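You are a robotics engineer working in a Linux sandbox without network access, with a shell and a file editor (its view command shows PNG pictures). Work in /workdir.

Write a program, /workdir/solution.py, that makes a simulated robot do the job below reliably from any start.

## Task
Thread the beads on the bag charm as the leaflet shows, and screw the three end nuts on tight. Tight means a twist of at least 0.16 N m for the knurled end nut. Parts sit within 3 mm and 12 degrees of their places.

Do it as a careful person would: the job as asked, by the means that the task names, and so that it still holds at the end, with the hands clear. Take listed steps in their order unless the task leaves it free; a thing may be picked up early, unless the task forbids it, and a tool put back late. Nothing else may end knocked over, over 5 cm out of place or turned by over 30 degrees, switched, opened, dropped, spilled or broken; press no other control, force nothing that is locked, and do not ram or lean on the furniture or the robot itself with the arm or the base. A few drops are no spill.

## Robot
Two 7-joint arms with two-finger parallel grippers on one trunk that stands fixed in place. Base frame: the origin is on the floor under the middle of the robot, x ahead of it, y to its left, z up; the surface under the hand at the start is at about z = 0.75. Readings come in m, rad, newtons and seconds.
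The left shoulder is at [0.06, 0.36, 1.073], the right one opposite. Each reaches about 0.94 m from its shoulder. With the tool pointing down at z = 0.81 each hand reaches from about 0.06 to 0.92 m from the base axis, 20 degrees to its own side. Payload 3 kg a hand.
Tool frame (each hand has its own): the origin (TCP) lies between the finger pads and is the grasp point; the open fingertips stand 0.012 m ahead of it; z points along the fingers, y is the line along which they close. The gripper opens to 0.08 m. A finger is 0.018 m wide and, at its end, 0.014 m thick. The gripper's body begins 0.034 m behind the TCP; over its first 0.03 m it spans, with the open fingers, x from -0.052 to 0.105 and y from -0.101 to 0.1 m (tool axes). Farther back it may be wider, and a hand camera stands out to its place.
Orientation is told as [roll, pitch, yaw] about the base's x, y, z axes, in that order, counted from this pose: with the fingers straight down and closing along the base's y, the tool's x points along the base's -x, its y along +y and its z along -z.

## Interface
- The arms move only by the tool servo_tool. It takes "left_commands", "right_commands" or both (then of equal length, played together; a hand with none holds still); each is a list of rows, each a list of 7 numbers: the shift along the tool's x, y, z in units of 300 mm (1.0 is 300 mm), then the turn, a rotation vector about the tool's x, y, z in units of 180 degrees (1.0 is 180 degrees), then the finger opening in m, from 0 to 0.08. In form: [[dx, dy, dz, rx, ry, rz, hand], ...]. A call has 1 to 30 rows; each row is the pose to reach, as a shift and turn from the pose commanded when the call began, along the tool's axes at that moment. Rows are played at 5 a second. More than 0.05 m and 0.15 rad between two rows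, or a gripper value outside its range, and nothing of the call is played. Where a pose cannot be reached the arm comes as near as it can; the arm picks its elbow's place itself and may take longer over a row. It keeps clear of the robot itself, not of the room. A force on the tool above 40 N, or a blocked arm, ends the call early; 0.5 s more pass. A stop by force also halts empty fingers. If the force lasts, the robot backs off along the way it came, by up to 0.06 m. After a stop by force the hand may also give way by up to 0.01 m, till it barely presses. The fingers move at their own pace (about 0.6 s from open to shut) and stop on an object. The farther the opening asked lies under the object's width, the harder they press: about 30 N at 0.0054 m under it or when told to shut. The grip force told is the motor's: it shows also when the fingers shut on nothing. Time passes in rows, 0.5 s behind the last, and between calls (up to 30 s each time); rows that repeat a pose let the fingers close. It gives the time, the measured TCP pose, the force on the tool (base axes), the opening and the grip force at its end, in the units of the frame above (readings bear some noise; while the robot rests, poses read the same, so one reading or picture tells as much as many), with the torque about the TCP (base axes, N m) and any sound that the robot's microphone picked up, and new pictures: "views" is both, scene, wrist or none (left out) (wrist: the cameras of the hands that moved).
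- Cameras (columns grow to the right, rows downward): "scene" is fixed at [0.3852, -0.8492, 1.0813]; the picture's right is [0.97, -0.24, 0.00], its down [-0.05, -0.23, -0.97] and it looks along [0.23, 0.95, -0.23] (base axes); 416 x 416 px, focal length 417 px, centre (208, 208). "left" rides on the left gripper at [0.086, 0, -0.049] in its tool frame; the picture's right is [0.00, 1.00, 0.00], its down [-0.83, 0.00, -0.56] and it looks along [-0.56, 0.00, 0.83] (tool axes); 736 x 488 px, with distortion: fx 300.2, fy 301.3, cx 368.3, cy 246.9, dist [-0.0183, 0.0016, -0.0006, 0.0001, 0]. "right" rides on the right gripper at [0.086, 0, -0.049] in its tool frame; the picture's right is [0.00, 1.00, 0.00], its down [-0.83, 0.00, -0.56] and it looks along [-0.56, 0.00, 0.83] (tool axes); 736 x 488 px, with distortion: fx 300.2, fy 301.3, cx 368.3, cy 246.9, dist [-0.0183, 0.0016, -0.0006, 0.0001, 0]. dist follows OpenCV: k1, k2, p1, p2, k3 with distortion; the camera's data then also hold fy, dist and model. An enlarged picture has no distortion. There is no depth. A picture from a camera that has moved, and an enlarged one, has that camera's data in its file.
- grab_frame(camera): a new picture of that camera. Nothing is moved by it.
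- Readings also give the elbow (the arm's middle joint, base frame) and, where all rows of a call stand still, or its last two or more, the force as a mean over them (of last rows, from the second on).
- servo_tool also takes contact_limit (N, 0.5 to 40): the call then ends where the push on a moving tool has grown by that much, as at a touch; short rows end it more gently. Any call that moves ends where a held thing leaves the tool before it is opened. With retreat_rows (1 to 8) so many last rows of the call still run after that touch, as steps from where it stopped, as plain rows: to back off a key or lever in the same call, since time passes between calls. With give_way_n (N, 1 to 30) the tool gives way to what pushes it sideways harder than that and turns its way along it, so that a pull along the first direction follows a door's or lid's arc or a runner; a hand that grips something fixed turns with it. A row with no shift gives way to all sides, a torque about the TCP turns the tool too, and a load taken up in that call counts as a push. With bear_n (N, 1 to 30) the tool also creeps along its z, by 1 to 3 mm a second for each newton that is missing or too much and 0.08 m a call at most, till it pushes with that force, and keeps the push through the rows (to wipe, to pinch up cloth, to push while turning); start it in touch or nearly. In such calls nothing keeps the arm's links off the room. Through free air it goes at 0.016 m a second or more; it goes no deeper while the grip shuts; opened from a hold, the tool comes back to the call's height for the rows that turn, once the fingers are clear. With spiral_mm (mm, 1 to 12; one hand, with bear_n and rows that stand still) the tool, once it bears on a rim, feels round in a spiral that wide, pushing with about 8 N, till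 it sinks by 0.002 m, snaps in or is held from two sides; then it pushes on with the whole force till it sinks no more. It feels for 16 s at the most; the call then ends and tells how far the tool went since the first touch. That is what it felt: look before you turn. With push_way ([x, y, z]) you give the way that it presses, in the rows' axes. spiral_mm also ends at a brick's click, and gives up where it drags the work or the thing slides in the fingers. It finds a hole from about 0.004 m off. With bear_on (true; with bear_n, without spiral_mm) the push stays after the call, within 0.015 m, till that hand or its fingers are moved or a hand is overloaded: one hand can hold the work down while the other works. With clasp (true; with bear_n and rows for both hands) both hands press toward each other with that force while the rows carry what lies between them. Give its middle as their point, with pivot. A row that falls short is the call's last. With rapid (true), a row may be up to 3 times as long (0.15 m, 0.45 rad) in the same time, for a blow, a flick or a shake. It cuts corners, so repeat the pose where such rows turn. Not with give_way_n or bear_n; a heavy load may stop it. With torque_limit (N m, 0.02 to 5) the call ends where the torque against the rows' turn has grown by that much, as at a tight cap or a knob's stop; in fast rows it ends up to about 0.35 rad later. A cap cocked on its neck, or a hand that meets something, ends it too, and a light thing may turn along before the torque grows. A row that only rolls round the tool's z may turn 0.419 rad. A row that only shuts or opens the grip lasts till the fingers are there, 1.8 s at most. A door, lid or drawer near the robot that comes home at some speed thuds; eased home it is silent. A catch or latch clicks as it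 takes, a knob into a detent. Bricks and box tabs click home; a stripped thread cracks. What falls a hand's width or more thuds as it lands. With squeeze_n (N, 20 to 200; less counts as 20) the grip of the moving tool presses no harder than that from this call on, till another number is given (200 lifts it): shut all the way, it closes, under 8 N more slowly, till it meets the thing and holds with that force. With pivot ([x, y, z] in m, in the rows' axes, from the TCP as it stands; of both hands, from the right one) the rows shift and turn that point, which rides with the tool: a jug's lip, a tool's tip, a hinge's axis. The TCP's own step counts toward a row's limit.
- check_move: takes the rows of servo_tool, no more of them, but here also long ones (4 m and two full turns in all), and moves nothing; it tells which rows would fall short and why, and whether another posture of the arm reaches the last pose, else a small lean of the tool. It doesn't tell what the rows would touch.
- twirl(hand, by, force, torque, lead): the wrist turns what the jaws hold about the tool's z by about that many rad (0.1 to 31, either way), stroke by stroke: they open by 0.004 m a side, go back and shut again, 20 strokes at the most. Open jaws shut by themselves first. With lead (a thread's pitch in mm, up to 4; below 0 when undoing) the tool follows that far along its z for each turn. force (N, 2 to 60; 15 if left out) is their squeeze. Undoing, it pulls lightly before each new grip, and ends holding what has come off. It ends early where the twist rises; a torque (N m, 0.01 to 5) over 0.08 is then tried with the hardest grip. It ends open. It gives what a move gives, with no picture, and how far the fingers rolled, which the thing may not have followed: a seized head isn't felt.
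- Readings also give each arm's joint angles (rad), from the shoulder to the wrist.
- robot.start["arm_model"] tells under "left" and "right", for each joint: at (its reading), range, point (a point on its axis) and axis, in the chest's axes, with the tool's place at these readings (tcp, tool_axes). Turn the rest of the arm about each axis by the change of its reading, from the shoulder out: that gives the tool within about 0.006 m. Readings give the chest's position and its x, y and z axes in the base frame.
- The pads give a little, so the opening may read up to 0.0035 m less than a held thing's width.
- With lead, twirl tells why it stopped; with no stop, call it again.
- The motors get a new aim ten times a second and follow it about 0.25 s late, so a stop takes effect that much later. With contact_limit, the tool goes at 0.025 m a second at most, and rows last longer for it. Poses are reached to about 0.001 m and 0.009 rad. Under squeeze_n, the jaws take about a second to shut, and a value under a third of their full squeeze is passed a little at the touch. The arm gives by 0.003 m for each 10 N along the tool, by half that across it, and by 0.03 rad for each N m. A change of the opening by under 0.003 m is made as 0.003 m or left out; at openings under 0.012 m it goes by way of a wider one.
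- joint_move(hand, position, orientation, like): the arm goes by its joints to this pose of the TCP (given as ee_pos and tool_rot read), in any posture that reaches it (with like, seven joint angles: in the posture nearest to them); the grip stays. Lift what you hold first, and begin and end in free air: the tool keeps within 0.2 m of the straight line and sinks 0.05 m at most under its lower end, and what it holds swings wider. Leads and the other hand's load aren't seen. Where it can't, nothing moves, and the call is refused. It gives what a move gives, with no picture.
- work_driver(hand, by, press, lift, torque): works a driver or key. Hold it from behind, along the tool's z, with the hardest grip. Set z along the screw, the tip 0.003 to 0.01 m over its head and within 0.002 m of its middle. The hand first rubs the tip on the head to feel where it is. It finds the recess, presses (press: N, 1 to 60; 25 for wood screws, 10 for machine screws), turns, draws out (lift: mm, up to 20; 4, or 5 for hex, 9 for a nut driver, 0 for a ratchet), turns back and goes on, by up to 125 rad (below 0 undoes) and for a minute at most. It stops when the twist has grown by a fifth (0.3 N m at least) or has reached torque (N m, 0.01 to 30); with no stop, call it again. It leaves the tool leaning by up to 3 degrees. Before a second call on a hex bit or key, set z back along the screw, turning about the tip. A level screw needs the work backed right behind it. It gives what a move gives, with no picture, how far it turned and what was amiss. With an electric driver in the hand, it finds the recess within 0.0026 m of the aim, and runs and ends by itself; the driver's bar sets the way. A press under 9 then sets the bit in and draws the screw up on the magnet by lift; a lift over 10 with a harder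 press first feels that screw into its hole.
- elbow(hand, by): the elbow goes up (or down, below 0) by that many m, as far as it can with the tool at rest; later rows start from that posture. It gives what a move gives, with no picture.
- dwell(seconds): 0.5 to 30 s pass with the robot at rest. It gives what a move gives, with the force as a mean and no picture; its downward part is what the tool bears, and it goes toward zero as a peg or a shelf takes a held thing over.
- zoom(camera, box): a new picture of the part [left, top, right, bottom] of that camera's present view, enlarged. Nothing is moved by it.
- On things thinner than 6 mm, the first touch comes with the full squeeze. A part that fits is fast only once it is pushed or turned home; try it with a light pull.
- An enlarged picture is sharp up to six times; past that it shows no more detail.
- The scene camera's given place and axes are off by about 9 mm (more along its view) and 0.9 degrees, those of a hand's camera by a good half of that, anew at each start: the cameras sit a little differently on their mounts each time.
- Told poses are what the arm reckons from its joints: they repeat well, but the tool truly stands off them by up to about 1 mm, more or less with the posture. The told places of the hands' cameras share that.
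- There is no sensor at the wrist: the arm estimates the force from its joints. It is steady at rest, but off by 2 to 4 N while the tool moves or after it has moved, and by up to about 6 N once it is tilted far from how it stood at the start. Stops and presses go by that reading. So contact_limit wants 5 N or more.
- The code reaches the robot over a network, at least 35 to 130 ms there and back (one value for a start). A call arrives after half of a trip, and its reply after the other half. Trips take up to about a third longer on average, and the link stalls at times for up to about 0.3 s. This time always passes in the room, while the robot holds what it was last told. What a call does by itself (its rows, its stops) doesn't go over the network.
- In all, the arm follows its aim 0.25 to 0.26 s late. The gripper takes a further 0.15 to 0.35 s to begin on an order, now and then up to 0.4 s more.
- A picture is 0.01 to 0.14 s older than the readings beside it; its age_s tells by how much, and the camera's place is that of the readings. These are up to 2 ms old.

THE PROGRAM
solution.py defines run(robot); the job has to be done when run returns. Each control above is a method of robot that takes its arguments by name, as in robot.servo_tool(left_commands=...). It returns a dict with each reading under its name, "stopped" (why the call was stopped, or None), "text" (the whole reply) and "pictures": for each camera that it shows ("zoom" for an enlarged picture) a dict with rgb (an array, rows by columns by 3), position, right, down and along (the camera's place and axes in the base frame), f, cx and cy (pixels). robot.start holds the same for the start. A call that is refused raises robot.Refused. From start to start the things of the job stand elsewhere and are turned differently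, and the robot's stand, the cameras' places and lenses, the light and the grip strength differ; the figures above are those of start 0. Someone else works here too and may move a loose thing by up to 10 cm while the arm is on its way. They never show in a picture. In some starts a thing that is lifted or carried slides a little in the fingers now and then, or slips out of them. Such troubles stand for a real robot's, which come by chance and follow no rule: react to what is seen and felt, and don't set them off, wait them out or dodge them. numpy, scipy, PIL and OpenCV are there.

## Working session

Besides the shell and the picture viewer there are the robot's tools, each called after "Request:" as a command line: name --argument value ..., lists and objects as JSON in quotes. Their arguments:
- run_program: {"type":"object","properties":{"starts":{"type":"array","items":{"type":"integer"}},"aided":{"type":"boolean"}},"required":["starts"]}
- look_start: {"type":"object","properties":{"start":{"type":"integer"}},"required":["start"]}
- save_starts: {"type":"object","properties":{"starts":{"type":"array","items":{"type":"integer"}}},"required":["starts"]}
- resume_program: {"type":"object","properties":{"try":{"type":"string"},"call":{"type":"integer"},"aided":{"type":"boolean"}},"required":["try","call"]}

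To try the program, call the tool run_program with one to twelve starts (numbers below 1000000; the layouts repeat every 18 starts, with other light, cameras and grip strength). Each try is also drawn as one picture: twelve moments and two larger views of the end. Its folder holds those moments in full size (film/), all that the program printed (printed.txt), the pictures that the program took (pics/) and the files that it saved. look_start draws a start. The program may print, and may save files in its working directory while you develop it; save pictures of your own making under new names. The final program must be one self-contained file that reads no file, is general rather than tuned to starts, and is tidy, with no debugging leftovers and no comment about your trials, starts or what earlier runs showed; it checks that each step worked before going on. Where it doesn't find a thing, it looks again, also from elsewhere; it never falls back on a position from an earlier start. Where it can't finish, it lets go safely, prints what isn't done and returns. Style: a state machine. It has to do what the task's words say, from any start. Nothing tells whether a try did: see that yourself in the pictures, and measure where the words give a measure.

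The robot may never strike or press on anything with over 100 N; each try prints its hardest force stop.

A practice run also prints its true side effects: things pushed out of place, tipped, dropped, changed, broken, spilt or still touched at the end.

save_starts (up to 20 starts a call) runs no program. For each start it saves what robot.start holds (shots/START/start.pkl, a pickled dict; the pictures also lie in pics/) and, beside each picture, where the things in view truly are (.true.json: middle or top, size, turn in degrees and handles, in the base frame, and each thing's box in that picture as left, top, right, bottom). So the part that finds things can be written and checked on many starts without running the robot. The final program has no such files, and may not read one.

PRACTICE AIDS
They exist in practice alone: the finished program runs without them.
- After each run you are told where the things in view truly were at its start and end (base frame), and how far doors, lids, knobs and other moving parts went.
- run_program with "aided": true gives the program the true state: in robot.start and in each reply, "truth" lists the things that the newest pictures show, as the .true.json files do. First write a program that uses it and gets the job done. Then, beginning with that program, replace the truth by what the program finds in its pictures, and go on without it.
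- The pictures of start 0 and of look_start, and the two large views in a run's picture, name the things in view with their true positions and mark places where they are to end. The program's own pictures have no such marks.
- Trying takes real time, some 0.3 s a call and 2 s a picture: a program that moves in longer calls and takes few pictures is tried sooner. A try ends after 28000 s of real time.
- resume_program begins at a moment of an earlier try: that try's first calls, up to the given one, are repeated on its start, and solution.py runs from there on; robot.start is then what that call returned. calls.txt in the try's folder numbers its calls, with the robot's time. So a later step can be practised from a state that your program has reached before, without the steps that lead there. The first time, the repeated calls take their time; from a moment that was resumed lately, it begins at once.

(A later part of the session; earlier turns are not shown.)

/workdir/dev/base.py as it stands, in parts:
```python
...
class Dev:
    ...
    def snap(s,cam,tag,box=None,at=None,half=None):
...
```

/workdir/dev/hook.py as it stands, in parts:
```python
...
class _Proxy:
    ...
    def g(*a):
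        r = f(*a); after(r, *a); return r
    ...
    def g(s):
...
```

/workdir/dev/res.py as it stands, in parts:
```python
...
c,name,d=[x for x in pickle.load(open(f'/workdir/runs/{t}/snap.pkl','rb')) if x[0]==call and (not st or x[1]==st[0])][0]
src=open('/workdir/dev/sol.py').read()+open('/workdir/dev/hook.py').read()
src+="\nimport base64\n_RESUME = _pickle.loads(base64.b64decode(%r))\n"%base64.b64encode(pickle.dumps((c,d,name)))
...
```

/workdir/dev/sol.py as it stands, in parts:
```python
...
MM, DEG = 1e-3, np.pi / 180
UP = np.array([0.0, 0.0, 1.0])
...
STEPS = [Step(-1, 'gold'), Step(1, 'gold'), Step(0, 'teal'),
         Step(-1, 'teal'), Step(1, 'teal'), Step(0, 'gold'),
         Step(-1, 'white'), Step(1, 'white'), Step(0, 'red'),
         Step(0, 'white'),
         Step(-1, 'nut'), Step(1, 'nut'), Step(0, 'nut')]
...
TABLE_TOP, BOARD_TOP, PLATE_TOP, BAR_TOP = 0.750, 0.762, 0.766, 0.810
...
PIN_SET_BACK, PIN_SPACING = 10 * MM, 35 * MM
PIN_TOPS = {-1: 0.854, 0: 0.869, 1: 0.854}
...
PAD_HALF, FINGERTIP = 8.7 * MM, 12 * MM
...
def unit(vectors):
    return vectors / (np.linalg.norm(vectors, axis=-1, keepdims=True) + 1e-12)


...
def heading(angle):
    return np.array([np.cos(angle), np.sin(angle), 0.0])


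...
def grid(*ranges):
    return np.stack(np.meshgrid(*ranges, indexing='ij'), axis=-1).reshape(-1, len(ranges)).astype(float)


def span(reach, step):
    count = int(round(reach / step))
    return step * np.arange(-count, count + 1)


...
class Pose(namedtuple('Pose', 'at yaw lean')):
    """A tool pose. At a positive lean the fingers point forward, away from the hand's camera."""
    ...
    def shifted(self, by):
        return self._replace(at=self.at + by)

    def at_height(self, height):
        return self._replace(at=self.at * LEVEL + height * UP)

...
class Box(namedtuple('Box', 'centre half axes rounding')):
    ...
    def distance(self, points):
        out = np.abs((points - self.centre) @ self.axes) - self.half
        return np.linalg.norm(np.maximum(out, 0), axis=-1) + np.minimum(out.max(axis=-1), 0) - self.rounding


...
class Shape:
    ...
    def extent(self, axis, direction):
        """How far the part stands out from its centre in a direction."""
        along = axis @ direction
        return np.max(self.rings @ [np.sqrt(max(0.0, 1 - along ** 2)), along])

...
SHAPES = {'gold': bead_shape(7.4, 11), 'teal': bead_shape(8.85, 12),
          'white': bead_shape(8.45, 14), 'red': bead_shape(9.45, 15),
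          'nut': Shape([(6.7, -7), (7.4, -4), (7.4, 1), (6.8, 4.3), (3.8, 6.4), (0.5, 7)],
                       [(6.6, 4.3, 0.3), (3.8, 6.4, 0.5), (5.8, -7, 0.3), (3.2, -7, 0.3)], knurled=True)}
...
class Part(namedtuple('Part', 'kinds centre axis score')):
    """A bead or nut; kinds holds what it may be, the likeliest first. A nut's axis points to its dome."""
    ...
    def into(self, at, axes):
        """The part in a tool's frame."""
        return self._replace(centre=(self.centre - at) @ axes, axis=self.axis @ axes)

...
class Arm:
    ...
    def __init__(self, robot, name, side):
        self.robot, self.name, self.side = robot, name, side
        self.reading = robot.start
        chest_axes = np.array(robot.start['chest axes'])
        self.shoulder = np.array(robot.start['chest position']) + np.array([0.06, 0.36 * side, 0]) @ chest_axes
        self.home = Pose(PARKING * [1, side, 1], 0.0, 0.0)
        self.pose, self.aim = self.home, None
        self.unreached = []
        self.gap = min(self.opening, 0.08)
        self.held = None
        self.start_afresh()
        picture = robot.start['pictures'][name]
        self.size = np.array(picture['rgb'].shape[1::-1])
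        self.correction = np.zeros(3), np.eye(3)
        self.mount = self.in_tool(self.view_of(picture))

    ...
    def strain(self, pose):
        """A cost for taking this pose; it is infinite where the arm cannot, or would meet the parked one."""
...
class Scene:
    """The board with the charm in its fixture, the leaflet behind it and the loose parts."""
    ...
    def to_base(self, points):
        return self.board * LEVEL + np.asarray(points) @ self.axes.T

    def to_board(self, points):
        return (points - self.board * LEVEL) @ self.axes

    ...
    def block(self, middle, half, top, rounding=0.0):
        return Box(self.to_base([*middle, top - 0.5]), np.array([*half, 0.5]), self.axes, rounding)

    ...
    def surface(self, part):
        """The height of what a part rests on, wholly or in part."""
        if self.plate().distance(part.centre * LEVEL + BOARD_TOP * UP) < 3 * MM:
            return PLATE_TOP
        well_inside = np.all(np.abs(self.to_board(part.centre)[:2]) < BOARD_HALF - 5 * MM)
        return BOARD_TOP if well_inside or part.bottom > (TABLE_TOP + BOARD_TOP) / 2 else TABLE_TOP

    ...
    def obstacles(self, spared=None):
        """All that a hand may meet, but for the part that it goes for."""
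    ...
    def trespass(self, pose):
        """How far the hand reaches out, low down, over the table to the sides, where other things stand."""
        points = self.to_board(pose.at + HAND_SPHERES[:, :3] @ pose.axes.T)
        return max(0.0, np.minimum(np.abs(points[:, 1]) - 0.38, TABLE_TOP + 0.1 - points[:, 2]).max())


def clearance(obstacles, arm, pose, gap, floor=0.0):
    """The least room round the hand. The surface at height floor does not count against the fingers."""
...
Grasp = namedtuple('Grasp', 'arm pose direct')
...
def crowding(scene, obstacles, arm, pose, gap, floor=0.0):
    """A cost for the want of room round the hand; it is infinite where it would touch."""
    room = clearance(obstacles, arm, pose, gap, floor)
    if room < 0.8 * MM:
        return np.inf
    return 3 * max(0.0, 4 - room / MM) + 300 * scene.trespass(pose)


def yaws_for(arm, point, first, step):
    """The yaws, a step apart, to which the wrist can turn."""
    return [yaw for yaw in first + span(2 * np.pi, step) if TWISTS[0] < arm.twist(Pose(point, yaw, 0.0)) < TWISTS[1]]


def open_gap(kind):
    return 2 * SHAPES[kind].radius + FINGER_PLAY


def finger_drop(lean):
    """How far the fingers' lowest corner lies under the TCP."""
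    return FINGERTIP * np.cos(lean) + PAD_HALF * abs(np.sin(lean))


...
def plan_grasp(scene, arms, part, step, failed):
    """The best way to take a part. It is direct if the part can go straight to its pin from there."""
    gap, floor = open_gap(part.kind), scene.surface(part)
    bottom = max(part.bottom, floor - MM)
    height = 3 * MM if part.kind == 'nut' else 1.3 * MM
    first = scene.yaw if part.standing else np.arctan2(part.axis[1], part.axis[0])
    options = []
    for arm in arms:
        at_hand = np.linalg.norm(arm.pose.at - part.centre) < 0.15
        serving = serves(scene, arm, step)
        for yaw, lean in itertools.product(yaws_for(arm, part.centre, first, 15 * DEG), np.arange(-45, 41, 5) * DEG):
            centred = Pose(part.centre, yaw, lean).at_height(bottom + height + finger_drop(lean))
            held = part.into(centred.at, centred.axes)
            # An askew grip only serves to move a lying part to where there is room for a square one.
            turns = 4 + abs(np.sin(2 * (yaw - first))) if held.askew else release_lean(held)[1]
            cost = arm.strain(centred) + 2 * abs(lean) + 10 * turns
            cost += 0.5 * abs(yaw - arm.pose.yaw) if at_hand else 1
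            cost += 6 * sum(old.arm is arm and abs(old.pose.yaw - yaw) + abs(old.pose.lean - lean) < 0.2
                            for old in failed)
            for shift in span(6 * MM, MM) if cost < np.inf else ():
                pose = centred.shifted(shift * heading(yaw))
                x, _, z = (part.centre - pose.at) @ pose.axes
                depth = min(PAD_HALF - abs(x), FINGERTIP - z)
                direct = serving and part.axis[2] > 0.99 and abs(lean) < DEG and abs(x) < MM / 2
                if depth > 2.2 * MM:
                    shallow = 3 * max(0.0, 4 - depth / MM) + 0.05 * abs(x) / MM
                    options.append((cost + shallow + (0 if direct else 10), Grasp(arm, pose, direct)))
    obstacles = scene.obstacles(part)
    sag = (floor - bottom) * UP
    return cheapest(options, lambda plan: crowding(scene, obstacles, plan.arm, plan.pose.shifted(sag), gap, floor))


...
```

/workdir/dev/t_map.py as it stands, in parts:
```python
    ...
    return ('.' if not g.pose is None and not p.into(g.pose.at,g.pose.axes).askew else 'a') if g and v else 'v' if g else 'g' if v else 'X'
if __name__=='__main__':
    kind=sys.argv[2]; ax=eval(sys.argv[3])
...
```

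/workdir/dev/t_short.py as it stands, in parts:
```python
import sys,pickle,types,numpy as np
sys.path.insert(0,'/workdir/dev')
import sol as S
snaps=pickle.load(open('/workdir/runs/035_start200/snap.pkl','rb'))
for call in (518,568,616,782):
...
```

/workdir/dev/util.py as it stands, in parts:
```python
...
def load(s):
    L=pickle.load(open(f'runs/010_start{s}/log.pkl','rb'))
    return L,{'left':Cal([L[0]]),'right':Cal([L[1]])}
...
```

```bash
cd /workdir; awk '{n=substr($2,2)+0; if (n>=400 && n<=493) print}' runs/037_start206/log.txt | grep -v -E "elbow|INSPECT|CHOOSE|found|SEARCH|PICK" | cut -c1-200; echo; awk '{n=substr($2,2)+0; if (n>=262 && n<=431 || n>=654) print}' runs/037_start207/log.txt | grep -v -E "elbow|INSPECT|CHOOSE|found|SEARCH|PICK" | cut -c1-200;  for f in runs/037*/log.txt; do awk '/ THREAD /{s=1;next} /^ *[0-9.]+ #[0-9]+ [A-Z]/{s=0} s&&/lower left/{print $5}' $f; done | sort -n | tr '\n' ' '; echo;  for f in runs/037*/log.txt; do awk '/ SEAT/{s=1;next} /^ *[0-9.]+ #[0-9]+ [A-Z]/{s=0} s&&/lower left/{print $5}' $f; done | sort -n | tr '\n' ' '
```

```text
 646.4 #400    DROP red 0 at [1.2, 6.9, 898.1]
 646.4 #400    SETBACK practice drop
 646.4 #400 RECOVER   
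 649.3 #402 CONFIRM (0, 'red')  
 652.1 #405    on pin red [709.1, 0.9, 824.4] axis [0.0, 0.0, 1.0] score -0.06 dz -5.0 TRUE teal tilt 0 err [-1.9, -0.1, 8.4]
 654.3 #407    on pin red [708.9, 3.1, 824.4] axis [0.0, 0.0, 1.0] score -0.09 dz -5.0 TRUE teal tilt 0 err [-2.1, 2.1, 8.4]
 656.7 #409    on pin red [712.4, -1.2, 824.4] axis [0.0, 0.0, 1.0] score 0.00 dz -5.0 TRUE teal tilt 0 err [1.4, -2.2, 8.4]
 659.7 #411    on pin red [709.9, 2.8, 824.4] axis [0.0, 0.0, 1.0] score -0.13 dz -5.0 TRUE teal tilt 0 err [-1.1, 1.8, 8.4]
 659.7 #411    SETBACK the red part is not on the middle pin
 659.7 #411 RECOVER   
 692.6 #432    part red [668.9, 29.3, 772.4] axis [0.07, -0.58, 0.81] score 1.14 moved [-0.9, 2.9, 3.4] bottom 762.7 TRUE red tilt 142 err [-0.1, 0.3, -0.6]
 692.6 #432    no grasp
 712.3 #436    part red [668.8, 29.3, 772.1] axis [0.09, -0.61, 0.79] score 1.15 moved [-0.1, -0.0, -0.2] bottom 762.3 TRUE red tilt 142 err [-0.2, 0.3, -0.9]
 712.3 #436    no grasp
 754.9 #456    part white [659.3, 47.2, 766.8] axis [0.0, 0.0, 1.0] score 1.17 moved [-10.4, 16.8, -2.2] bottom 759.8 TRUE white tilt 0 err [0.3, 0.2, -2.2]
 785.8 #474    part white [659.1, 47.4, 767.6] axis [0.0, 0.0, 1.0] score 1.24 moved [-14.6, 13.0, -1.4] bottom 760.6 TRUE white tilt 0 err [0.1, 0.4, -1.4]
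 820.4 #493    part white [659.5, 46.9, 768.6] axis [0.0, 0.0, 1.0] score 1.33 moved [-10.2, 14.5, -0.4] bottom 761.6 TRUE white tilt 0 err [0.5, -0.1, -0.4]
 820.4 #493    LOST (0, 'red') [('red', [-30.7, 28.6, 773.0], 142)]

 425.9 #262    DROP teal 1 at [8.7, 35.6, 877.8]
 425.9 #262    SETBACK practice drop
 425.9 #262 RECOVER   
 428.6 #264 CONFIRM (1, 'teal')  
 430.1 #266    on pin teal [757.9, 134.9, 829.4] axis [0.0, 0.0, 1.0] score -0.03 dz 2.5 TRUE gold tilt 0 err [-2.1, -0.1, 14.4]
 432.4 #268    on pin teal [761.1, 139.7, 825.4] axis [0.0, 0.0, 1.0] score -0.07 dz -1.5 TRUE gold tilt 0 err [1.1, 4.7, 10.4]
 434.9 #270    on pin teal [758.0, 135.6, 824.9] axis [0.0, 0.0, 1.0] score -0.03 dz -2.0 TRUE gold tilt 0 err [-2.0, 0.6, 9.9]
 438.0 #272    on pin teal [760.1, 139.9, 825.9] axis [0.0, 0.0, 1.0] score -0.03 dz -1.0 TRUE gold tilt 0 err [0.1, 4.9, 10.9]
 438.0 #272    SETBACK the teal part is not on the left pin
 438.0 #272 RECOVER   
 466.7 #290    part teal [724.2, 81.8, 768.4] axis [0.0, 0.0, 1.0] score 1.24 moved [3.0, 0.1, -0.6] bottom 762.4 TRUE teal tilt 12 err [1.2, 0.8, -1.6]
 466.7 #290    no grasp
 482.2 #294    part teal [724.8, 81.4, 769.5] axis [0.0, 0.0, 1.0] score 1.19 moved [0.7, -0.5, 1.1] bottom 763.5 TRUE teal tilt 12 err [1.8, 0.4, -0.5]
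 482.2 #294    no grasp
 519.1 #313    part teal [722.2, 81.0, 768.9] axis [0.0, 0.0, 1.0] score 1.14 moved [-1.0, 1.2, -0.1] bottom 762.9 TRUE teal tilt 12 err [-0.8, -0.0, -1.1]
 519.1 #313    no grasp
 552.4 #331    part teal [724.4, 82.4, 769.7] axis [0.0, 0.0, 1.0] score 1.17 moved [3.3, 2.6, 0.7] bottom 763.7 TRUE teal tilt 12 err [1.4, 1.4, -0.3]
 552.4 #331    no grasp
 586.4 #348    part teal [724.2, 81.9, 768.4] axis [0.0, 0.0, 1.0] score 1.25 moved [3.1, 0.1, -0.6] bottom 762.4 TRUE teal tilt 12 err [1.2, 0.9, -1.6]
 586.4 #348    no grasp
 586.4 #348    LOST (1, 'teal') [('teal', [8.8, -35.8, 827.0], 0), ('teal', [-28.1, -20.7, 770.0], 12), ('teal', [8.9, -0.8, 816.0], 0)]
 603.8 #354    part gold [727.2, 117.8, 768.7] axis [0.0, 0.0, 1.0] score 1.09 moved [2.1, 0.1, -0.3] bottom 763.2 TRUE gold tilt 16 err [2.2, 0.8, -0.3]
 603.8 #354    no grasp
 638.4 #373    part gold [726.9, 117.7, 768.5] axis [0.0, 0.0, 1.0] score 1.09 moved [-0.2, 2.0, -0.5] bottom 763.0 TRUE gold tilt 16 err [1.9, 0.7, -0.5]
 638.4 #373    no grasp
 675.1 #393    part gold [727.2, 118.0, 768.6] axis [0.0, 0.0, 1.0] score 1.15 moved [0.2, 0.3, -0.4] bottom 763.1 TRUE gold tilt 16 err [2.2, 1.0, -0.4]
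 675.1 #393    no grasp
 708.5 #412    part gold [726.8, 117.5, 768.0] axis [0.0, 0.0, 1.0] score 1.10 moved [-0.2, 1.8, -1.0] bottom 762.5 TRUE gold tilt 16 err [1.8, 0.5, -1.0]
 708.5 #412    no grasp
 743.3 #431    part gold [726.6, 117.5, 767.5] axis [0.0, 0.0, 1.0] score 1.11 moved [-0.5, 1.8, -1.5] bottom 762.0 TRUE gold tilt 16 err [1.6, 0.5, -1.5]
 743.3 #431    no grasp
 743.3 #431    LOST (0, 'gold') [('gold', [-26.1, 15.3, 769.0], 16), ('gold', [8.9, 33.2, 815.0], 0), ('gold', [9.8, -35.8, 815.0], 0)]
1138.7 #654    DROP nut 1 at [-41.4, -9.0, 907.7]
1138.7 #654    SETBACK practice drop
1138.7 #654 RECOVER   
1166.4 #673    part nut [711.6, 93.1, 768.2] axis [0.0, 0.0, 1.0] score 1.00 moved [2.5, -0.7, -0.8] bottom 761.2 TRUE nut tilt 0 err [1.6, 1.1, -0.8]
1166.4 #673    no grasp
1179.0 #678    part nut [680.6, 101.4, 768.8] axis [0.0, 0.0, 1.0] score 0.83 moved [1.6, -0.3, -0.2] bottom 761.8 TRUE nut tilt 0 err [0.6, 1.4, -0.2]
1179.0 #678    grasp left [680.6, 101.4, 776.8] yaw -30 lean 0 direct in tool [0.0, 0.0, 8.0] room 5.5 stretch 0.591
1186.7 #680    lower left -0.4 miss [-0.5, 0.4, 0.4] F [-1.5, -0.2, 1.9] gap 0.0216
1188.3 #681    lower left 0.3 miss [-0.4, 0.4, -0.3] F [-0.7, -0.9, 1.2] gap 0.0216
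1191.2 #683 ALIGN  left 
1195.7 #687    tip 2 [760.8, 137.0, 853.4] 0.90 TRUE err tool [0.3, 1.3, 0.6]
1195.7 #688    in hand nut [0.4, 1.0, 8.3] axis [0.0, 0.0, -1.0] score 0.48 expected [0.4, -0.0, 8.3] [0.0, 0.0, -1.0] gap 0.0137 TRUE nut tilt 0 err [0.6, 0.5, -0.2]
1195.7 #688 SEAT
1200.3 #690    reply servo_tool [0.7612, 0.1359, 0.8665] [-0.6, -0.8, 2.0] gap 0.0137 stopped in row 9 (left hand): the force on the tool changed by as much as was asked; the commanded pose now lies o
1200.3 #690    lower left 4.0 miss [-0.7, -0.4, 0.0] F [-0.6, -0.8, 2.0] gap 0.0137
1209.3 #697    part nut [635.3, 343.8, 755.1] axis [0.0, 0.0, -1.0] score 0.49 moved [-9.3, -1.9, -13.9] bottom 748.1 TRUE gold tilt 16 err [-89.7, 226.8, -13.9]
1240.5 #715    part teal [724.3, 80.9, 767.4] axis [0.0, 0.0, 1.0] score 1.16 moved [15.4, -13.1, -1.6] bottom 761.4 TRUE teal tilt 12 err [1.3, -0.1, -2.6]
1249.7 #719    part nut [635.2, 343.7, 755.0] axis [0.0, 0.0, -1.0] score 0.49 moved [-9.3, -2.2, -14.0] bottom 748.0 TRUE gold tilt 16 err [-89.8, 226.7, -14.0]
1279.1 #738    part nut [636.0, 321.6, 765.1] axis [1.0, -0.02, 0.0] score 0.49 moved [-6.6, -6.3, -3.9] bottom 757.7 TRUE gold tilt 16 err [-89.0, 204.6, -3.9]
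1307.4 #756    part nut [711.5, 92.9, 768.1] axis [0.0, 0.0, 1.0] score 0.98 moved [2.6, 1.0, -0.9] bottom 761.1 TRUE nut tilt 0 err [1.5, 0.9, -0.9]
1307.4 #756    no grasp
1318.1 #760    part teal [724.7, 81.8, 768.9] axis [0.0, 0.0, 1.0] score 1.20 moved [13.2, -11.1, 0.9] bottom 762.9 TRUE teal tilt 12 err [1.7, 0.8, -1.1]
1325.9 #764    part nut [635.7, 343.9, 755.4] axis [0.0, 0.0, -1.0] score 0.50 moved [-6.8, -4.0, -13.6] bottom 748.4 TRUE gold tilt 16 err [-89.3, 226.9, -13.6]
1358.3 #784    part nut [711.2, 92.7, 767.2] axis [0.0, 0.0, 1.0] score 0.96 moved [2.4, -1.2, -1.8] bottom 760.2 TRUE nut tilt 0 err [1.2, 0.7, -1.8]
1358.3 #784    no grasp
1366.2 #788    part teal [724.6, 81.9, 769.3] axis [0.0, 0.0, 1.0] score 1.21 moved [13.4, -10.8, 2.1] bottom 763.3 TRUE teal tilt 12 err [1.6, 0.9, -0.7]
1379.7 #794    part nut [635.1, 339.9, 755.5] axis [0.0, 0.0, 1.0] score 0.43 moved [-9.4, -6.0, -13.5] bottom 748.5 TRUE gold tilt 16 err [-89.9, 222.9, -13.5]
1379.7 #794    LOST (0, 'nut') [('nut', [-40.9, -10.0, 769.0], 0), ('nut', [9.2, 34.0, 858.0], 0), ('nut', [9.1, -36.0, 858.0], 0)]
1385.7 #796 FINISH   
1391.0 #798 END real 1860
1391.0 #798 ELBOW left y max 0.452  z min 1.098  right y min -0.458 z min 1.082
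-0.6 -0.5 -0.5 -0.5 -0.4 -0.4 -0.3 -0.3 -0.3 -0.3 -0.2 -0.2 -0.2 -0.2 -0.2 -0.1 -0.1 -0.1 -0.1 -0.1 -0.0 -0.0 0.0 0.0 0.0 0.1 0.1 0.2 0.2 0.3 0.3 0.3 0.3 0.3 0.3 0.3 0.3 0.4 0.4 0.4 0.5 0.5 0.5 0.6 0.6 0.6 0.7 0.7 
3.2 3.4 3.7 3.8 3.8 3.9 4.0 4.1 4.2 4.3 4.5 4.6 4.8 5.0 
```

```bash
cd /workdir; cat > dev/t_relax.py <<'EOF'
"""which freedoms give a grasp for the parts that were lost"""
import sys,pickle,types,itertools,numpy as np
sys.path.insert(0,'/workdir/dev')
import sol as S
from sol import *
from multiprocessing import Pool
CASES=[('037_start206',None),('037_start207',None),('035_start200',None),('035_start202',None),('035_start203',None),('035_start205',None),('037_start208',None)]
def cases():
    out=[]
    for run,_ in CASES:
        log=open(f'/workdir/runs/{run}/log.txt').read().split('\n')
        calls=[int(l.split()[1][1:]) for l in log if 'no grasp' in l]
        snaps=pickle.load(open(f'/workdir/runs/{run}/snap.pkl','rb')); seen=[]
        for c,n,d in snaps:
            if n=='pick' and c in calls and not any(np.linalg.norm(d['part'][1]-q)<0.008 for q in seen):
                seen.append(d['part'][1]); out.append((run,c,d))
    return out
def build(d):
    arms=[]
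    for e in d['arms']:
        a=object.__new__(S.Arm); a.name,a.side,a.shoulder=e['name'],e['side'],e['shoulder']; a.pose=S.Pose(*e['pose']); a.unreached=[]
        a.mount=types.SimpleNamespace(eye=e['mount'][2]); arms.append(a)
    sc=S.Scene(*d['scene'][:2]); sc.parts=[S.Part(*p) for p in d['scene'][2]]
    p=[q for q in sc.parts if np.allclose(q.centre,d['part'][1])][0]
    return arms,sc,p,S.STEPS[-d['todo']]
def best(arms,sc,part,step,heights,real,alone,mindepth):
    if alone: sc.parts=[part]
    obs=sc.obstacles(part)
    if real:
        done=S.STEPS[:S.STEPS.index(step)]
        for i,pin in enumerate(S.PIN_TOPS):
            h=BAR_TOP+sum(2*SHAPES[s.kind].half for s in done if s.pin==pin)
            obs[6+i]=sc.block((PIN_SET_BACK,PIN_SPACING*pin),(0,0),PIN_TOPS[pin]-1*MM,3.5*MM)
            obs.append(sc.block((PIN_SET_BACK,PIN_SPACING*pin),(0,0),h-7*MM,10.5*MM))
    gap,floor=open_gap(part.kind),sc.surface(part); bottom=max(part.bottom,floor-MM)
    first=sc.yaw if part.standing else np.arctan2(part.axis[1],part.axis[0]); res=(-1,None)
    for arm in arms:
        for yaw,lean in itertools.product(yaws_for(arm,part.centre,first,15*DEG),np.arange(-45,41,5)*DEG):
            if abs(np.sin(yaw-sc.yaw))>0.8: continue
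            for h in heights:
                c=Pose(part.centre,yaw,lean).at_height(bottom+h*MM+finger_drop(lean))
                if arm.strain(c)==np.inf: continue
                for sh in span(7*MM,MM):
                    pose=c.shifted(sh*heading(yaw)); x,_,z=(part.centre-pose.at)@pose.axes
                    depth=min(PAD_HALF-abs(x),FINGERTIP-z)
                    if depth>mindepth*MM:
                        r=clearance(obs,arm,pose.shifted((floor-bottom)*UP),gap,floor)
                        if r>res[0]: res=(r,'%s y%.0f l%.0f h%.1f d%.1f'%(arm.name[0],yaw/DEG,lean/DEG,h,depth/MM))
    return '%5.1f %-22s'%(res[0]*1e3,res[1])
def work(c):
    run,call,d=c; o=[]
    for args in (([1.3],0,0,2.2),([1.3,2.5,3.7],0,0,2.2),([1.3,2.5,3.7],1,0,2.2),([1.3,2.5,3.7,5],1,0,1.0)):
        arms,sc,p,step=build(d); o.append(best(arms,sc,p,step,*args))
    return '%s %s %s %s floor %.0f | '%(run,p.kind,np.round(sc.to_board(p.centre)*1e3),np.round(p.axis,1),sc.surface(p)*1e3)+' | '.join(o)
if __name__=='__main__':
    with Pool(2) as P:
        for r in P.imap(work,cases()): print(r,flush=True)
EOF
cd dev; time python3 t_relax.py
```

```text
037_start206 gold [-13.  12. 770.] [0. 0. 1.] floor 766 |  -3.2 l y-180 l-45 h1.3 d2.5 |  -3.2 l y-180 l-45 h1.3 d2.5 |  -1.0 l y-180 l-10 h1.3 d2.3 |   1.8 l y-180 l-15 h1.3 d1.4
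037_start206 red [-31.  29. 772.] [ 0.1 -0.6  0.8] floor 762 |  -1.0 l y-38 l15 h1.3 d6.2   |  -0.3 r y142 l-45 h3.7 d3.7  |  -0.0 l y-203 l-30 h3.7 d3.4 |   1.0 l y-203 l-30 h5.0 d1.9
037_start207 teal [-27. -20. 768.] [0. 0. 1.] floor 762 |  -2.4 l y-180 l-5 h1.3 d3.4  |  -1.5 l y-210 l-45 h2.5 d2.2 |  -1.2 l y30 l10 h1.3 d2.3    |  -0.3 l y-210 l-40 h3.7 d1.2
037_start207 gold [-24.  16. 769.] [0. 0. 1.] floor 762 |  -0.4 l y-165 l-25 h1.3 d2.6 |  -0.4 l y-165 l-25 h1.3 d2.6 |   0.6 l y-180 l-15 h1.3 d2.4 |   0.6 l y-180 l-15 h1.3 d2.4
037_start207 nut [-39.  -9. 768.] [0. 0. 1.] floor 762 |  -3.9 l y0 l5 h1.3 d2.3      |  -3.9 l y0 l5 h1.3 d2.3      |  -3.9 l y0 l5 h1.3 d2.3      |  -3.9 l y0 l5 h1.3 d2.3     
035_start200 gold [-14. -24. 772.] [0. 0. 1.] floor 766 |  -2.4 l y-180 l-20 h1.3 d2.2 |  -2.4 l y-180 l-20 h1.3 d2.2 |  -0.5 l y-180 l-10 h1.3 d2.3 |   3.4 l y-180 l-15 h1.3 d1.1
035_start200 teal [-18.   6. 773.] [0.8 0.6 0. ] floor 766 |  -0.9 l y-202 l-40 h1.3 d2.4 |  -0.9 l y-202 l-40 h1.3 d2.4 |  -0.9 l y-202 l-40 h1.3 d2.4 |   0.5 l y-202 l-45 h1.3 d1.3
035_start202 gold [-11. -12. 771.] [0. 0. 1.] floor 766 |  -5.6 l y-180 l-20 h1.3 d2.2 |  -5.6 l y-180 l-20 h1.3 d2.2 |  -3.6 l y-180 l-10 h1.3 d2.3 |   0.2 l y-180 l-15 h1.3 d1.1
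035_start202 red [ -6.  16. 771.] [0. 0. 1.] floor 766 |  -8.6 l y-165 l-10 h1.3 d2.5 |  -8.6 l y-165 l-10 h1.3 d2.5 |  -7.5 l y-180 l10 h2.5 d3.1  |  -7.5 l y-180 l10 h2.5 d3.1 
035_start203 teal [-15.  13. 771.] [0. 0. 1.] floor 766 |  -1.5 l y-180 l-40 h1.3 d2.3 |  -1.5 l y-180 l-40 h1.3 d2.3 |   1.3 l y-180 l-15 h1.3 d2.4 |   2.6 l y-180 l-20 h1.3 d1.3
035_start205 red [-11. -19. 775.] [0. 0. 1.] floor 766 |  -0.4 l y-180 l-20 h1.3 d2.4 |  -0.4 l y-180 l-20 h1.3 d2.4 |  -0.4 l y-180 l-20 h1.3 d2.4 |   0.6 l y-180 l-20 h1.3 d2.0
037_start208 nut [146. -42. 759.] [0. 0. 1.] floor 750 | -25.2 l y-195 l-45 h1.3 d2.9 | -21.4 l y-180 l-45 h2.5 d2.2 | -18.6 l y-195 l-45 h2.5 d2.7 | -15.5 l y-195 l-40 h3.7 d1.3
real	3m11.329s
user	5m58.101s
sys	0m0.234s
```

```bash
cd /workdir; cat > dev/t_relax2.py <<'EOF'
"""best room (mm) in the front zone under the present and the relaxed rules"""
import sys,pickle,types,itertools,numpy as np
sys.path.insert(0,'/workdir/dev')
import sol as S
from sol import *
from multiprocessing import Pool
snap=pickle.load(open('/workdir/runs/033_start113/snap.pkl','rb'))[12][2]
arms=[]
for e in snap['arms']:
    a=object.__new__(S.Arm); a.name,a.side,a.shoulder=e['name'],e['side'],e['shoulder']; a.unreached=[]; arms.append(a)
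sc=S.Scene(np.array([0.7,0.05,0]),np.array([0.88,0.05,0,0.5]))
def best(a):
    x,y,kind,ax,n,relaxed=a; sh=SHAPES[kind]; ax=unit(np.array(ax,float))
    r=sh.radius/MM-0.5
    if np.hypot(max(abs(x-10)-13,0),max(abs(abs(y)-44)-13,0))<r: return '    #'
    floor=PLATE_TOP if x>=-20 else BOARD_TOP
    part=Part((kind,),sc.to_base([x*MM,y*MM,floor+sh.extent(ax,-UP)]),ax,1.0); sc.parts=[part]
    obs=sc.obstacles(part)
    if relaxed:
        for i,pin in enumerate(S.PIN_TOPS):
            h=BAR_TOP+sum(2*SHAPES[s.kind].half for s in STEPS[:n] if s.pin==pin)
            obs[6+i]=sc.block((PIN_SET_BACK,PIN_SPACING*pin),(0,0),PIN_TOPS[pin]-1*MM,3.5*MM)
            obs.append(sc.block((PIN_SET_BACK,PIN_SPACING*pin),(0,0),h-7*MM,10.5*MM))
    obs=[b for b in obs if b.distance(part.centre)<0.12 and b.top>floor+MM or b.top>floor-MM and b.half[2]==0.5 and b.half[0]>0.02]
    gap=open_gap(kind); first=0 if part.standing else np.arctan2(ax[1],ax[0]); res=-0.009
    arm=arms[0]
    for yaw,lean in itertools.product(yaws_for(arm,part.centre,first,15*DEG),np.arange(-45,41,5)*DEG):
        if abs(np.sin(yaw))>0.55 or lean*np.cos(yaw)<0: continue
        for h in ([1.3,3,5] if relaxed else [1.3]):
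            c=Pose(part.centre,yaw,lean).at_height(floor+h*MM+finger_drop(lean))
            if arm.strain(c)==np.inf: continue
            for s in np.arange(8,-3,-1)*MM*-np.sign(np.cos(yaw)):
                pose=c.shifted(s*heading(yaw)); px,_,pz=(part.centre-pose.at)@pose.axes
                k=(1.8*MM*np.cos(lean) if part.standing else 0) if relaxed else 0
                depth=min(PAD_HALF-abs(px)+(1.8*MM*abs(np.sin(lean)) if part.standing and relaxed else 0),FINGERTIP-pz+k)
                if depth>(1.5 if relaxed else 2.2)*MM:
                    res=max(res,clearance(obs,arm,pose,gap,floor))
                    if res>0.002: return '    .'
                    if floor==PLATE_TOP: break
    return '%5.1f'%(res*1e3)
if __name__=='__main__':
    with Pool(2) as P:
        for kind,ax,n in (('gold',(0,0,1),5),('white',(0,0,1),9),('teal',(0,1,0),4),('teal',(1,1,0),4),('nut',(0,0,1),12)):
            r=SHAPES[kind].extent(unit(np.array(ax,float)),np.array([1.0,0,0]))/MM
            xs=[-19-r-4,-19-r,-19,-16,-13,-10]; ys=[0,12,24,40]
            print(kind,ax)
            for x in xs:
                print('%6.1f'%x,' |'.join(''.join(P.map(best,[(x,y,kind,ax,n,rel) for y in ys])) for rel in (0,1)),flush=True)
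EOF
cd dev; time python3 t_relax2.py
```

```text
gold (0, 0, 1)
 -30.4     .    .    .    . |    .    .    .    .
 -26.4   1.1  1.6    .    . |    .    .    .    .
 -19.0     .  1.7    .    . |    .    .    .    .
 -16.0     . -0.6 -0.3 -0.3 |    .    .    .    .
 -13.0   1.4 -3.6 -3.3 -3.3 |    .    .    .    .
 -10.0  -1.6 -6.3 -6.3 -6.3 |  1.4  1.5  1.5  1.5
white (0, 0, 1)
 -31.4     .    .    .    . |    .    .    .    .
 -27.4     .    .    .    . |    .    .    .    .
 -19.0     .    .    .    . |    .    .    .    .
 -16.0     .  0.6    .    . |    .    .    .    .
 -13.0     . -2.4  0.7  0.7 |    .    .    .    .
 -10.0  -0.6 -3.9 -2.3    # |    .  0.7  0.7    #
teal (0, 1, 0)
 -31.9     .    .    .    . |    .    .    .    .
 -27.9     .    .    .    . |    .    .    .    .
 -19.0     .    .    .    . |    .    .    .    .
 -16.0     .    .    .    . |    .    .    .    .
 -13.0     . -0.4    .    . |    .    .    .    .
 -10.0   1.4 -2.9  0.7    # |    .  1.5  1.5    #
teal (1, 1, 0)
 -31.8     .    .    .    . |    .    .    .    .
 -27.8     .    .    .    . |    .    .    .    .
 -19.0     .    .    .    . |    .    .    .    .
 -16.0     .    .    .    . |    .    .    .    .
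 -13.0     . -0.4    .    . |    .    .    .    .
 -10.0   1.4 -2.9  0.7    # |    .  1.5  1.5    #
nut (0, 0, 1)
 -30.4     .    .    .    . |    .    .    .    .
 -26.4     .    .    .    . |    .    .    .    .
 -19.0     .    .    .    . |    .    .    .    .
 -16.0     .  0.6    .    . |    .    .    .    .
 -13.0     . -2.4  0.7  0.7 |    .    .    .    .
 -10.0  -0.6 -3.9 -2.3 -2.3 |    .  0.7  0.7  0.7
real	0m11.132s
user	0m17.627s
sys	0m0.285s
```

```bash
cd /workdir/dev; sed -e 's/PIN_TOPS\[pin\]-1\*MM,3.5\*MM/PIN_TOPS[pin]-1*MM,6*MM/' -e 's/    if relaxed:$/    if relaxed==2:/' -e 's/for rel in (0,1)/for rel in (0,1,2)/' t_relax2.py > t_relax3.py; python3 t_relax3.py
```

```text
gold (0, 0, 1)
 -30.4     .    .    .    . |    .    .    .    . |    .    .    .    .
 -26.4   1.1  1.6    .    . |    .    .    .    . |    .    .    .    .
 -19.0     .  1.7    .    . |    .    .    .    . |    .    .    .    .
 -16.0     . -0.6 -0.3 -0.3 |    .  1.7    .    . |    .    .    .    .
 -13.0   1.4 -3.6 -3.3 -3.3 |    . -0.6    .    . |    .  0.6    .    .
 -10.0  -1.6 -6.3 -6.3 -6.3 |  1.4 -2.6  0.7  0.7 |  1.4 -0.1  1.5  1.5
white (0, 0, 1)
 -31.4     .    .    .    . |    .    .    .    . |    .    .    .    .
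 -27.4     .    .    .    . |    .    .    .    . |    .    .    .    .
 -19.0     .    .    .    . |    .    .    .    . |    .    .    .    .
 -16.0     .  0.6    .    . |    .    .    .    . |    .    .    .    .
 -13.0     . -2.4  0.7  0.7 |    .  0.6    .    . |    .  1.4    .    .
 -10.0  -0.6 -3.9 -2.3    # |    . -2.0  0.7    # |    .  0.0  0.7    #
teal (0, 1, 0)
 -31.9     .    .    .    . |    .    .    .    . |    .    .    .    .
 -27.9     .    .    .    . |    .    .    .    . |    .    .    .    .
 -19.0     .    .    .    . |    .    .    .    . |    .    .    .    .
 -16.0     .    .    .    . |    .    .    .    . |    .    .    .    .
 -13.0     . -0.4    .    . |    .  0.6    .    . |    .  1.4    .    .
 -10.0   1.4 -2.9  0.7    # |    . -2.0  0.7    # |    .  0.0  1.5    #
teal (1, 1, 0)
 -31.8     .    .    .    . |    .    .    .    . |    .    .    .    .
 -27.8     .    .    .    . |    .    .    .    . |    .    .    .    .
 -19.0     .    .    .    . |    .    .    .    . |    .    .    .    .
 -16.0     .    .    .    . |    .    .    .    . |    .    .    .    .
 -13.0     . -0.4    .    . |    .  0.6    .    . |    .  1.4    .    .
 -10.0   1.4 -2.9  0.7    # |    . -2.0  0.7    # |    .  0.0  1.5    #
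nut (0, 0, 1)
 -30.4     .    .    .    . |    .    .    .    . |    .    .    .    .
 -26.4     .    .    .    . |    .    .    .    . |    .    .    .    .
 -19.0     .    .    .    . |    .    .    .    . |    .    .    .    .
 -16.0     .  0.6    .    . |    .    .    .    . |    .    .    .    .
 -13.0     . -2.4  0.7  0.7 |    .  0.6    .    . |    .  1.4    .    .
 -10.0  -0.6 -3.9 -2.3 -2.3 |    . -1.9  0.7  0.7 |    .  0.0  0.7  0.7
```

```bash
cd /workdir; cp dev/sol.py dev/sol_037.py; python3 - <<'EOF'
p='/workdir/dev/sol.py'; s=open(p).read()
def rep(a,b):
    global s
    assert s.count(a)==1,(s.count(a),a)
    s=s.replace(a,b)
rep('''    """A cost for the want of room round the hand; it is infinite where it would touch."""
    room = clearance(obstacles, arm, pose, gap, floor)
    if room < 0.8 * MM:
        return np.inf
    return 3 * max(0.0, 4 - room / MM) + 300 * scene.trespass(pose)
''','''    """A cost for the want of room round the hand; it is infinite where it would touch."""
    room = clearance(obstacles, arm, pose, gap, floor) / MM
    if room < -0.5:
        return np.inf
    return 3 * max(0.0, 4 - room) + 30 * max(0.0, 0.8 - room) + 300 * scene.trespass(pose)
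''')
rep('''    options = []
    for arm in arms:
        at_hand = ''','''    # In a tight spot the fingers may stand off centre, or higher. A standing part's straight side allows for more.
    shifts, lifts = MM * grid(span(8, 1), (0, 2, 4)).T
    side = 1.8 * MM * part.standing
    options = []
    for arm in arms:
        at_hand = ''')
rep('''            for shift in span(6 * MM, MM) if cost < np.inf else ():
                pose = centred.shifted(shift * heading(yaw))
                x, _, z = (part.centre - pose.at) @ pose.axes
                depth = min(PAD_HALF - abs(x), FINGERTIP - z)
                direct = serving and part.axis[2] > 0.99 and abs(lean) < DEG and abs(x) < MM / 2
                if depth > 2.2 * MM:
                    shallow = 3 * max(0.0, 4 - depth / MM) + 0.05 * abs(x) / MM
                    options.append((cost + shallow + (0 if direct else 10), Grasp(arm, pose, direct)))
''','''            offsets = np.outer(shifts, heading(yaw)) + np.outer(lifts, UP)
            x, _, z = (held.centre - offsets @ centred.axes).T
            depth = np.minimum(PAD_HALF - np.abs(x), FINGERTIP - z + side)
            direct = (serving and part.axis[2] > 0.99 and abs(lean) < DEG) & ~offsets.any(axis=1)
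            costs = cost + (3 * np.maximum(0, 4 * MM - depth) + 0.05 * np.abs(x) + 1.5 * lifts) / MM + 10 * ~direct
            options += [(costs[k], Grasp(arm, centred.shifted(offsets[k]), direct[k]))
                        for k in np.flatnonzero(depth > 1.5 * MM)]
''')
open(p,'w').write(s)
EOF
cat > dev/t_same.py <<'EOF'
"""compare the grasps of two versions on recorded picks"""
import sys,pickle,types,glob,time,importlib,numpy as np
sys.path.insert(0,'/workdir/dev')
from multiprocessing import Pool
A,B=importlib.import_module('sol_037'),importlib.import_module('sol')
def plan(S,d):
    arms=[]
    for e in d['arms']:
        a=object.__new__(S.Arm); a.name,a.side,a.shoulder=e['name'],e['side'],e['shoulder']; a.pose=S.Pose(*e['pose']); a.unreached=[]; arms.append(a)
    sc=S.Scene(*d['scene'][:2]); sc.parts=[S.Part(*p) for p in d['scene'][2]]
    p=[q for q in sc.parts if np.allclose(q.centre,d['part'][1])][0]
    t=time.time(); g=S.plan_grasp(sc,arms,p,S.STEPS[-d['todo']],[]); t=time.time()-t
    where='%s %s %s'%(p.kind,np.round(sc.to_board(p.centre)*1e3),np.round(p.axis,1))
    if g is None: return where,'none',t
    fl=sc.surface(p); b=max(p.bottom,fl-1e-3)
    room=S.clearance(sc.obstacles(p),g.arm,g.pose.shifted((fl-b)*S.UP),S.open_gap(p.kind),fl)
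    return where,'%s y%.0f l%.0f %s %s h%.1f r%.1f'%(g.arm.name[0],g.pose.yaw/S.DEG,g.pose.lean/S.DEG,'D' if g.direct else 'S',np.round(p.into(g.pose.at,g.pose.axes).centre*1e3,1)+0.0,(g.pose.at[2]-S.finger_drop(g.pose.lean)-b)*1e3,room*1e3),t
def work(d):
    w,a,ta=plan(A,d); w,b,tb=plan(B,d); return w,a,b,ta,tb
if __name__=='__main__':
    ds=[]
    for f in sys.argv[1:]:
        seen=[]
        for c,n,d in pickle.load(open(f+'/snap.pkl','rb')):
            if n=='pick' and not any(np.linalg.norm(d['part'][1]-q)<0.008 for q in seen): seen.append(d['part'][1]); ds.append(d)
    with Pool(2) as P: R=P.map(work,ds,1)
    for w,a,b,ta,tb in R:
        if a!=b: print(w,'|',a,'|',b,'| %.1f %.1f s'%(ta,tb))
    print(len(R),'same',sum(r[1]==r[2] for r in R),'median s',np.median([r[3] for r in R]),np.median([r[4] for r in R]))
EOF
time python3 dev/t_same.py runs/037_start2* runs/035_start205 runs/033_start11*
```

```text
teal [122. -83. 768.] [0. 0. 1.] | r y0 l10 S [4.5 0.  8. ] h1.3 r8.2 | r y0 l10 S [-0.5  0.   8.8] h1.3 r8.0 | 0.1 0.2 s
gold [-13.  12. 770.] [0. 0. 1.] | none | r y180 l-40 S [-2.2  0.  12. ] h1.3 r0.0 | 4.6 15.2 s
red [-31.  29. 772.] [ 0.1 -0.6  0.8] | none | l y-23 l35 S [6.8 0.  8. ] h5.3 r1.1 | 8.3 21.5 s
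white [-40.  46. 768.] [0. 0. 1.] | r y15 l25 S [4.6 0.  7.6] h1.3 r4.3 | r y15 l20 S [-0.8  0.   9.4] h1.3 r4.0 | 1.6 1.3 s
nut [-36. -15. 770.] [0. 0. 1.] | r y15 l25 S [5.4 0.  9.1] h3.0 r4.2 | r y15 l25 S [4.5 0.  9.6] h3.0 r5.0 | 1.2 0.5 s
gold [119. 216. 766.] [0. 0. 1.] | l y-30 l10 S [4.6 0.  8.7] h1.3 r12.3 | l y-30 l10 S [-0.3  0.   9.5] h1.3 r7.4 | 0.1 0.1 s
teal [ 119. -229.  767.] [0. 0. 1.] | r y165 l-25 S [-5.2  0.   8.7] h1.3 r4.1 | r y150 l-35 S [-4.3  0.   9.6] h1.3 r4.1 | 0.1 0.1 s
teal [-27. -20. 768.] [0. 0. 1.] | none | r y30 l20 S [-3.3  0.  11.4] h1.3 r0.2 | 3.9 14.0 s
gold [-24.  16. 769.] [0. 0. 1.] | none | r y0 l30 S [ 1.8  0.  11.1] h1.3 r0.4 | 2.6 9.8 s
red [ 118. -185.  768.] [0. 0. 1.] | r y165 l-35 S [-4.1  0.   7.7] h1.3 r20.2 | r y165 l-35 S [-1.7  0.   9.4] h1.3 r20.2 | 0.1 0.1 s
gold [ -7.  91. 768.] [0. 0. 1.] | l y75 l0 S [5.  0.  7.8] h1.3 r4.2 | l y75 l-5 S [4.2 0.  8.9] h1.3 r4.6 | 0.3 0.2 s
teal [127.  95. 768.] [0. 0. 1.] | l y-30 l15 S [4.3 0.  8.3] h1.3 r4.0 | l y-15 l15 S [-0.5  0.   9.6] h1.3 r3.9 | 0.1 0.2 s
teal [-44. -46. 768.] [0. 0. 1.] | l y-135 l-45 S [-4.9  0.   9.1] h1.3 r3.5 | r y45 l20 S [ 0.4  0.  10. ] h1.3 r3.3 | 5.1 5.3 s
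gold [-43.  -9. 769.] [0. 0. 1.] | l y0 l20 S [5.3 0.  8.8] h1.3 r5.2 | l y0 l15 S [0.6 0.  9.8] h1.3 r4.2 | 1.2 0.4 s
red [-35. -43. 771.] [0. 0. 1.] | l y0 l25 S [2.6 0.  8. ] h1.3 r5.0 | l y-15 l25 S [-1.   0.   9.7] h1.3 r4.1 | 2.0 2.0 s
nut [-78.  75. 770.] [ 0.  0. -1.] | l y0 l25 S [5.4 0.  9.1] h3.0 r30.8 | l y0 l25 S [4.5 0.  9.6] h3.0 r30.8 | 0.2 0.1 s
gold [-43.   8. 768.] [0. 0. 1.] | l y-15 l20 S [5.3 0.  8.8] h1.3 r4.0 | l y-15 l20 S [2.5 0.  9.8] h1.3 r6.2 | 1.7 0.7 s
teal [-37.  16. 768.] [0. 0. 1.] | r y15 l30 S [5.  0.  8.7] h1.3 r3.8 | r y15 l25 S [2.4 0.  9.8] h1.3 r4.7 | 3.2 3.1 s
gold [-44. -11. 767.] [0. 0. 1.] | l y0 l20 S [5.3 0.  8.8] h1.3 r5.5 | l y-15 l20 S [2.5 0.  9.8] h1.3 r5.4 | 1.3 0.6 s
white [-45. -49. 769.] [0. 0. 1.] | r y15 l15 S [2.1 0.  7.9] h1.3 r4.6 | r y30 l15 S [0.2 0.  8.4] h1.3 r4.1 | 0.6 0.4 s
teal [-42. -48. 769.] [0. 0. 1.] | r y15 l25 S [5.1 0.  8.5] h1.3 r4.8 | r y15 l15 S [-0.5  0.   9.6] h1.3 r4.0 | 1.9 0.5 s
white [-44.  11. 768.] [0. 0. 1.] | l y-15 l20 S [3.9 0.  7.8] h1.3 r4.7 | l y-15 l15 S [0.2 0.  8.5] h1.3 r4.3 | 0.6 0.4 s
white [-30. -32. 769.] [0. 0. 1.] | l y0 l30 S [4.5 0.  7.8] h1.3 r3.9 | l y0 l30 S [1.9 0.  9.3] h1.3 r6.0 | 1.4 1.0 s
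nut [-20. -61. 774.] [0. 0. 1.] | l y-150 l-15 S [-5.4  0.   8.7] h3.0 r4.1 | l y-150 l-15 S [-2.5  0.   9.5] h3.0 r4.2 | 1.0 1.1 s
gold [ 118. -234.  769.] [0. 0. 1.] | r y165 l-30 S [-5.3  0.   9.1] h1.3 r14.5 | r y165 l-30 S [-4.4  0.   9.6] h1.3 r14.4 | 0.1 0.2 s
teal [ 104. -145.  768.] [0. 0. 1.] | l y-30 l30 S [5.  0.  8.7] h1.3 r5.5 | l y-30 l30 S [3.3 0.  9.7] h1.3 r5.7 | 0.1 0.2 s
red [  90. -186.  771.] [0. 0. 1.] | r y165 l-30 S [-3.4  0.   7.9] h1.3 r26.0 | r y165 l-30 S [-0.8  0.   9.4] h1.3 r26.0 | 0.1 0.2 s
red [-11. -19. 775.] [0. 0. 1.] | none | r y180 l-20 S [ 4.8  0.  10.3] h1.3 r1.6 | 3.7 8.8 s
white [-28. -37. 770.] [0. 0. 1.] | r y15 l25 S [0.1 0.  9.7] h1.3 r1.0 | r y15 l25 S [-3.5  0.  11.4] h1.3 r4.1 | 4.1 5.6 s
teal [ 122. -226.  768.] [0. 0. 1.] | r y165 l-25 S [-5.1  0.   8.5] h1.3 r3.6 | r y150 l-35 S [-4.2  0.   9.4] h1.3 r4.2 | 0.1 0.1 s
gold [117. 217. 768.] [0. 0. 1.] | l y-30 l10 S [4.5 0.  8.5] h1.3 r22.6 | l y-30 l10 S [-0.4  0.   9.3] h1.3 r26.2 | 0.1 0.1 s
red [ 122. -184.  768.] [0. 0. 1.] | r y165 l-35 S [-4.2  0.   7.8] h1.3 r20.2 | r y165 l-35 S [-1.8  0.   9.5] h1.3 r20.2 | 0.1 0.2 s
212 same 180 median s 0.1609283685684204 0.14011919498443604
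real	1m55.950s
user	3m44.990s
sys	0m0.173s
```

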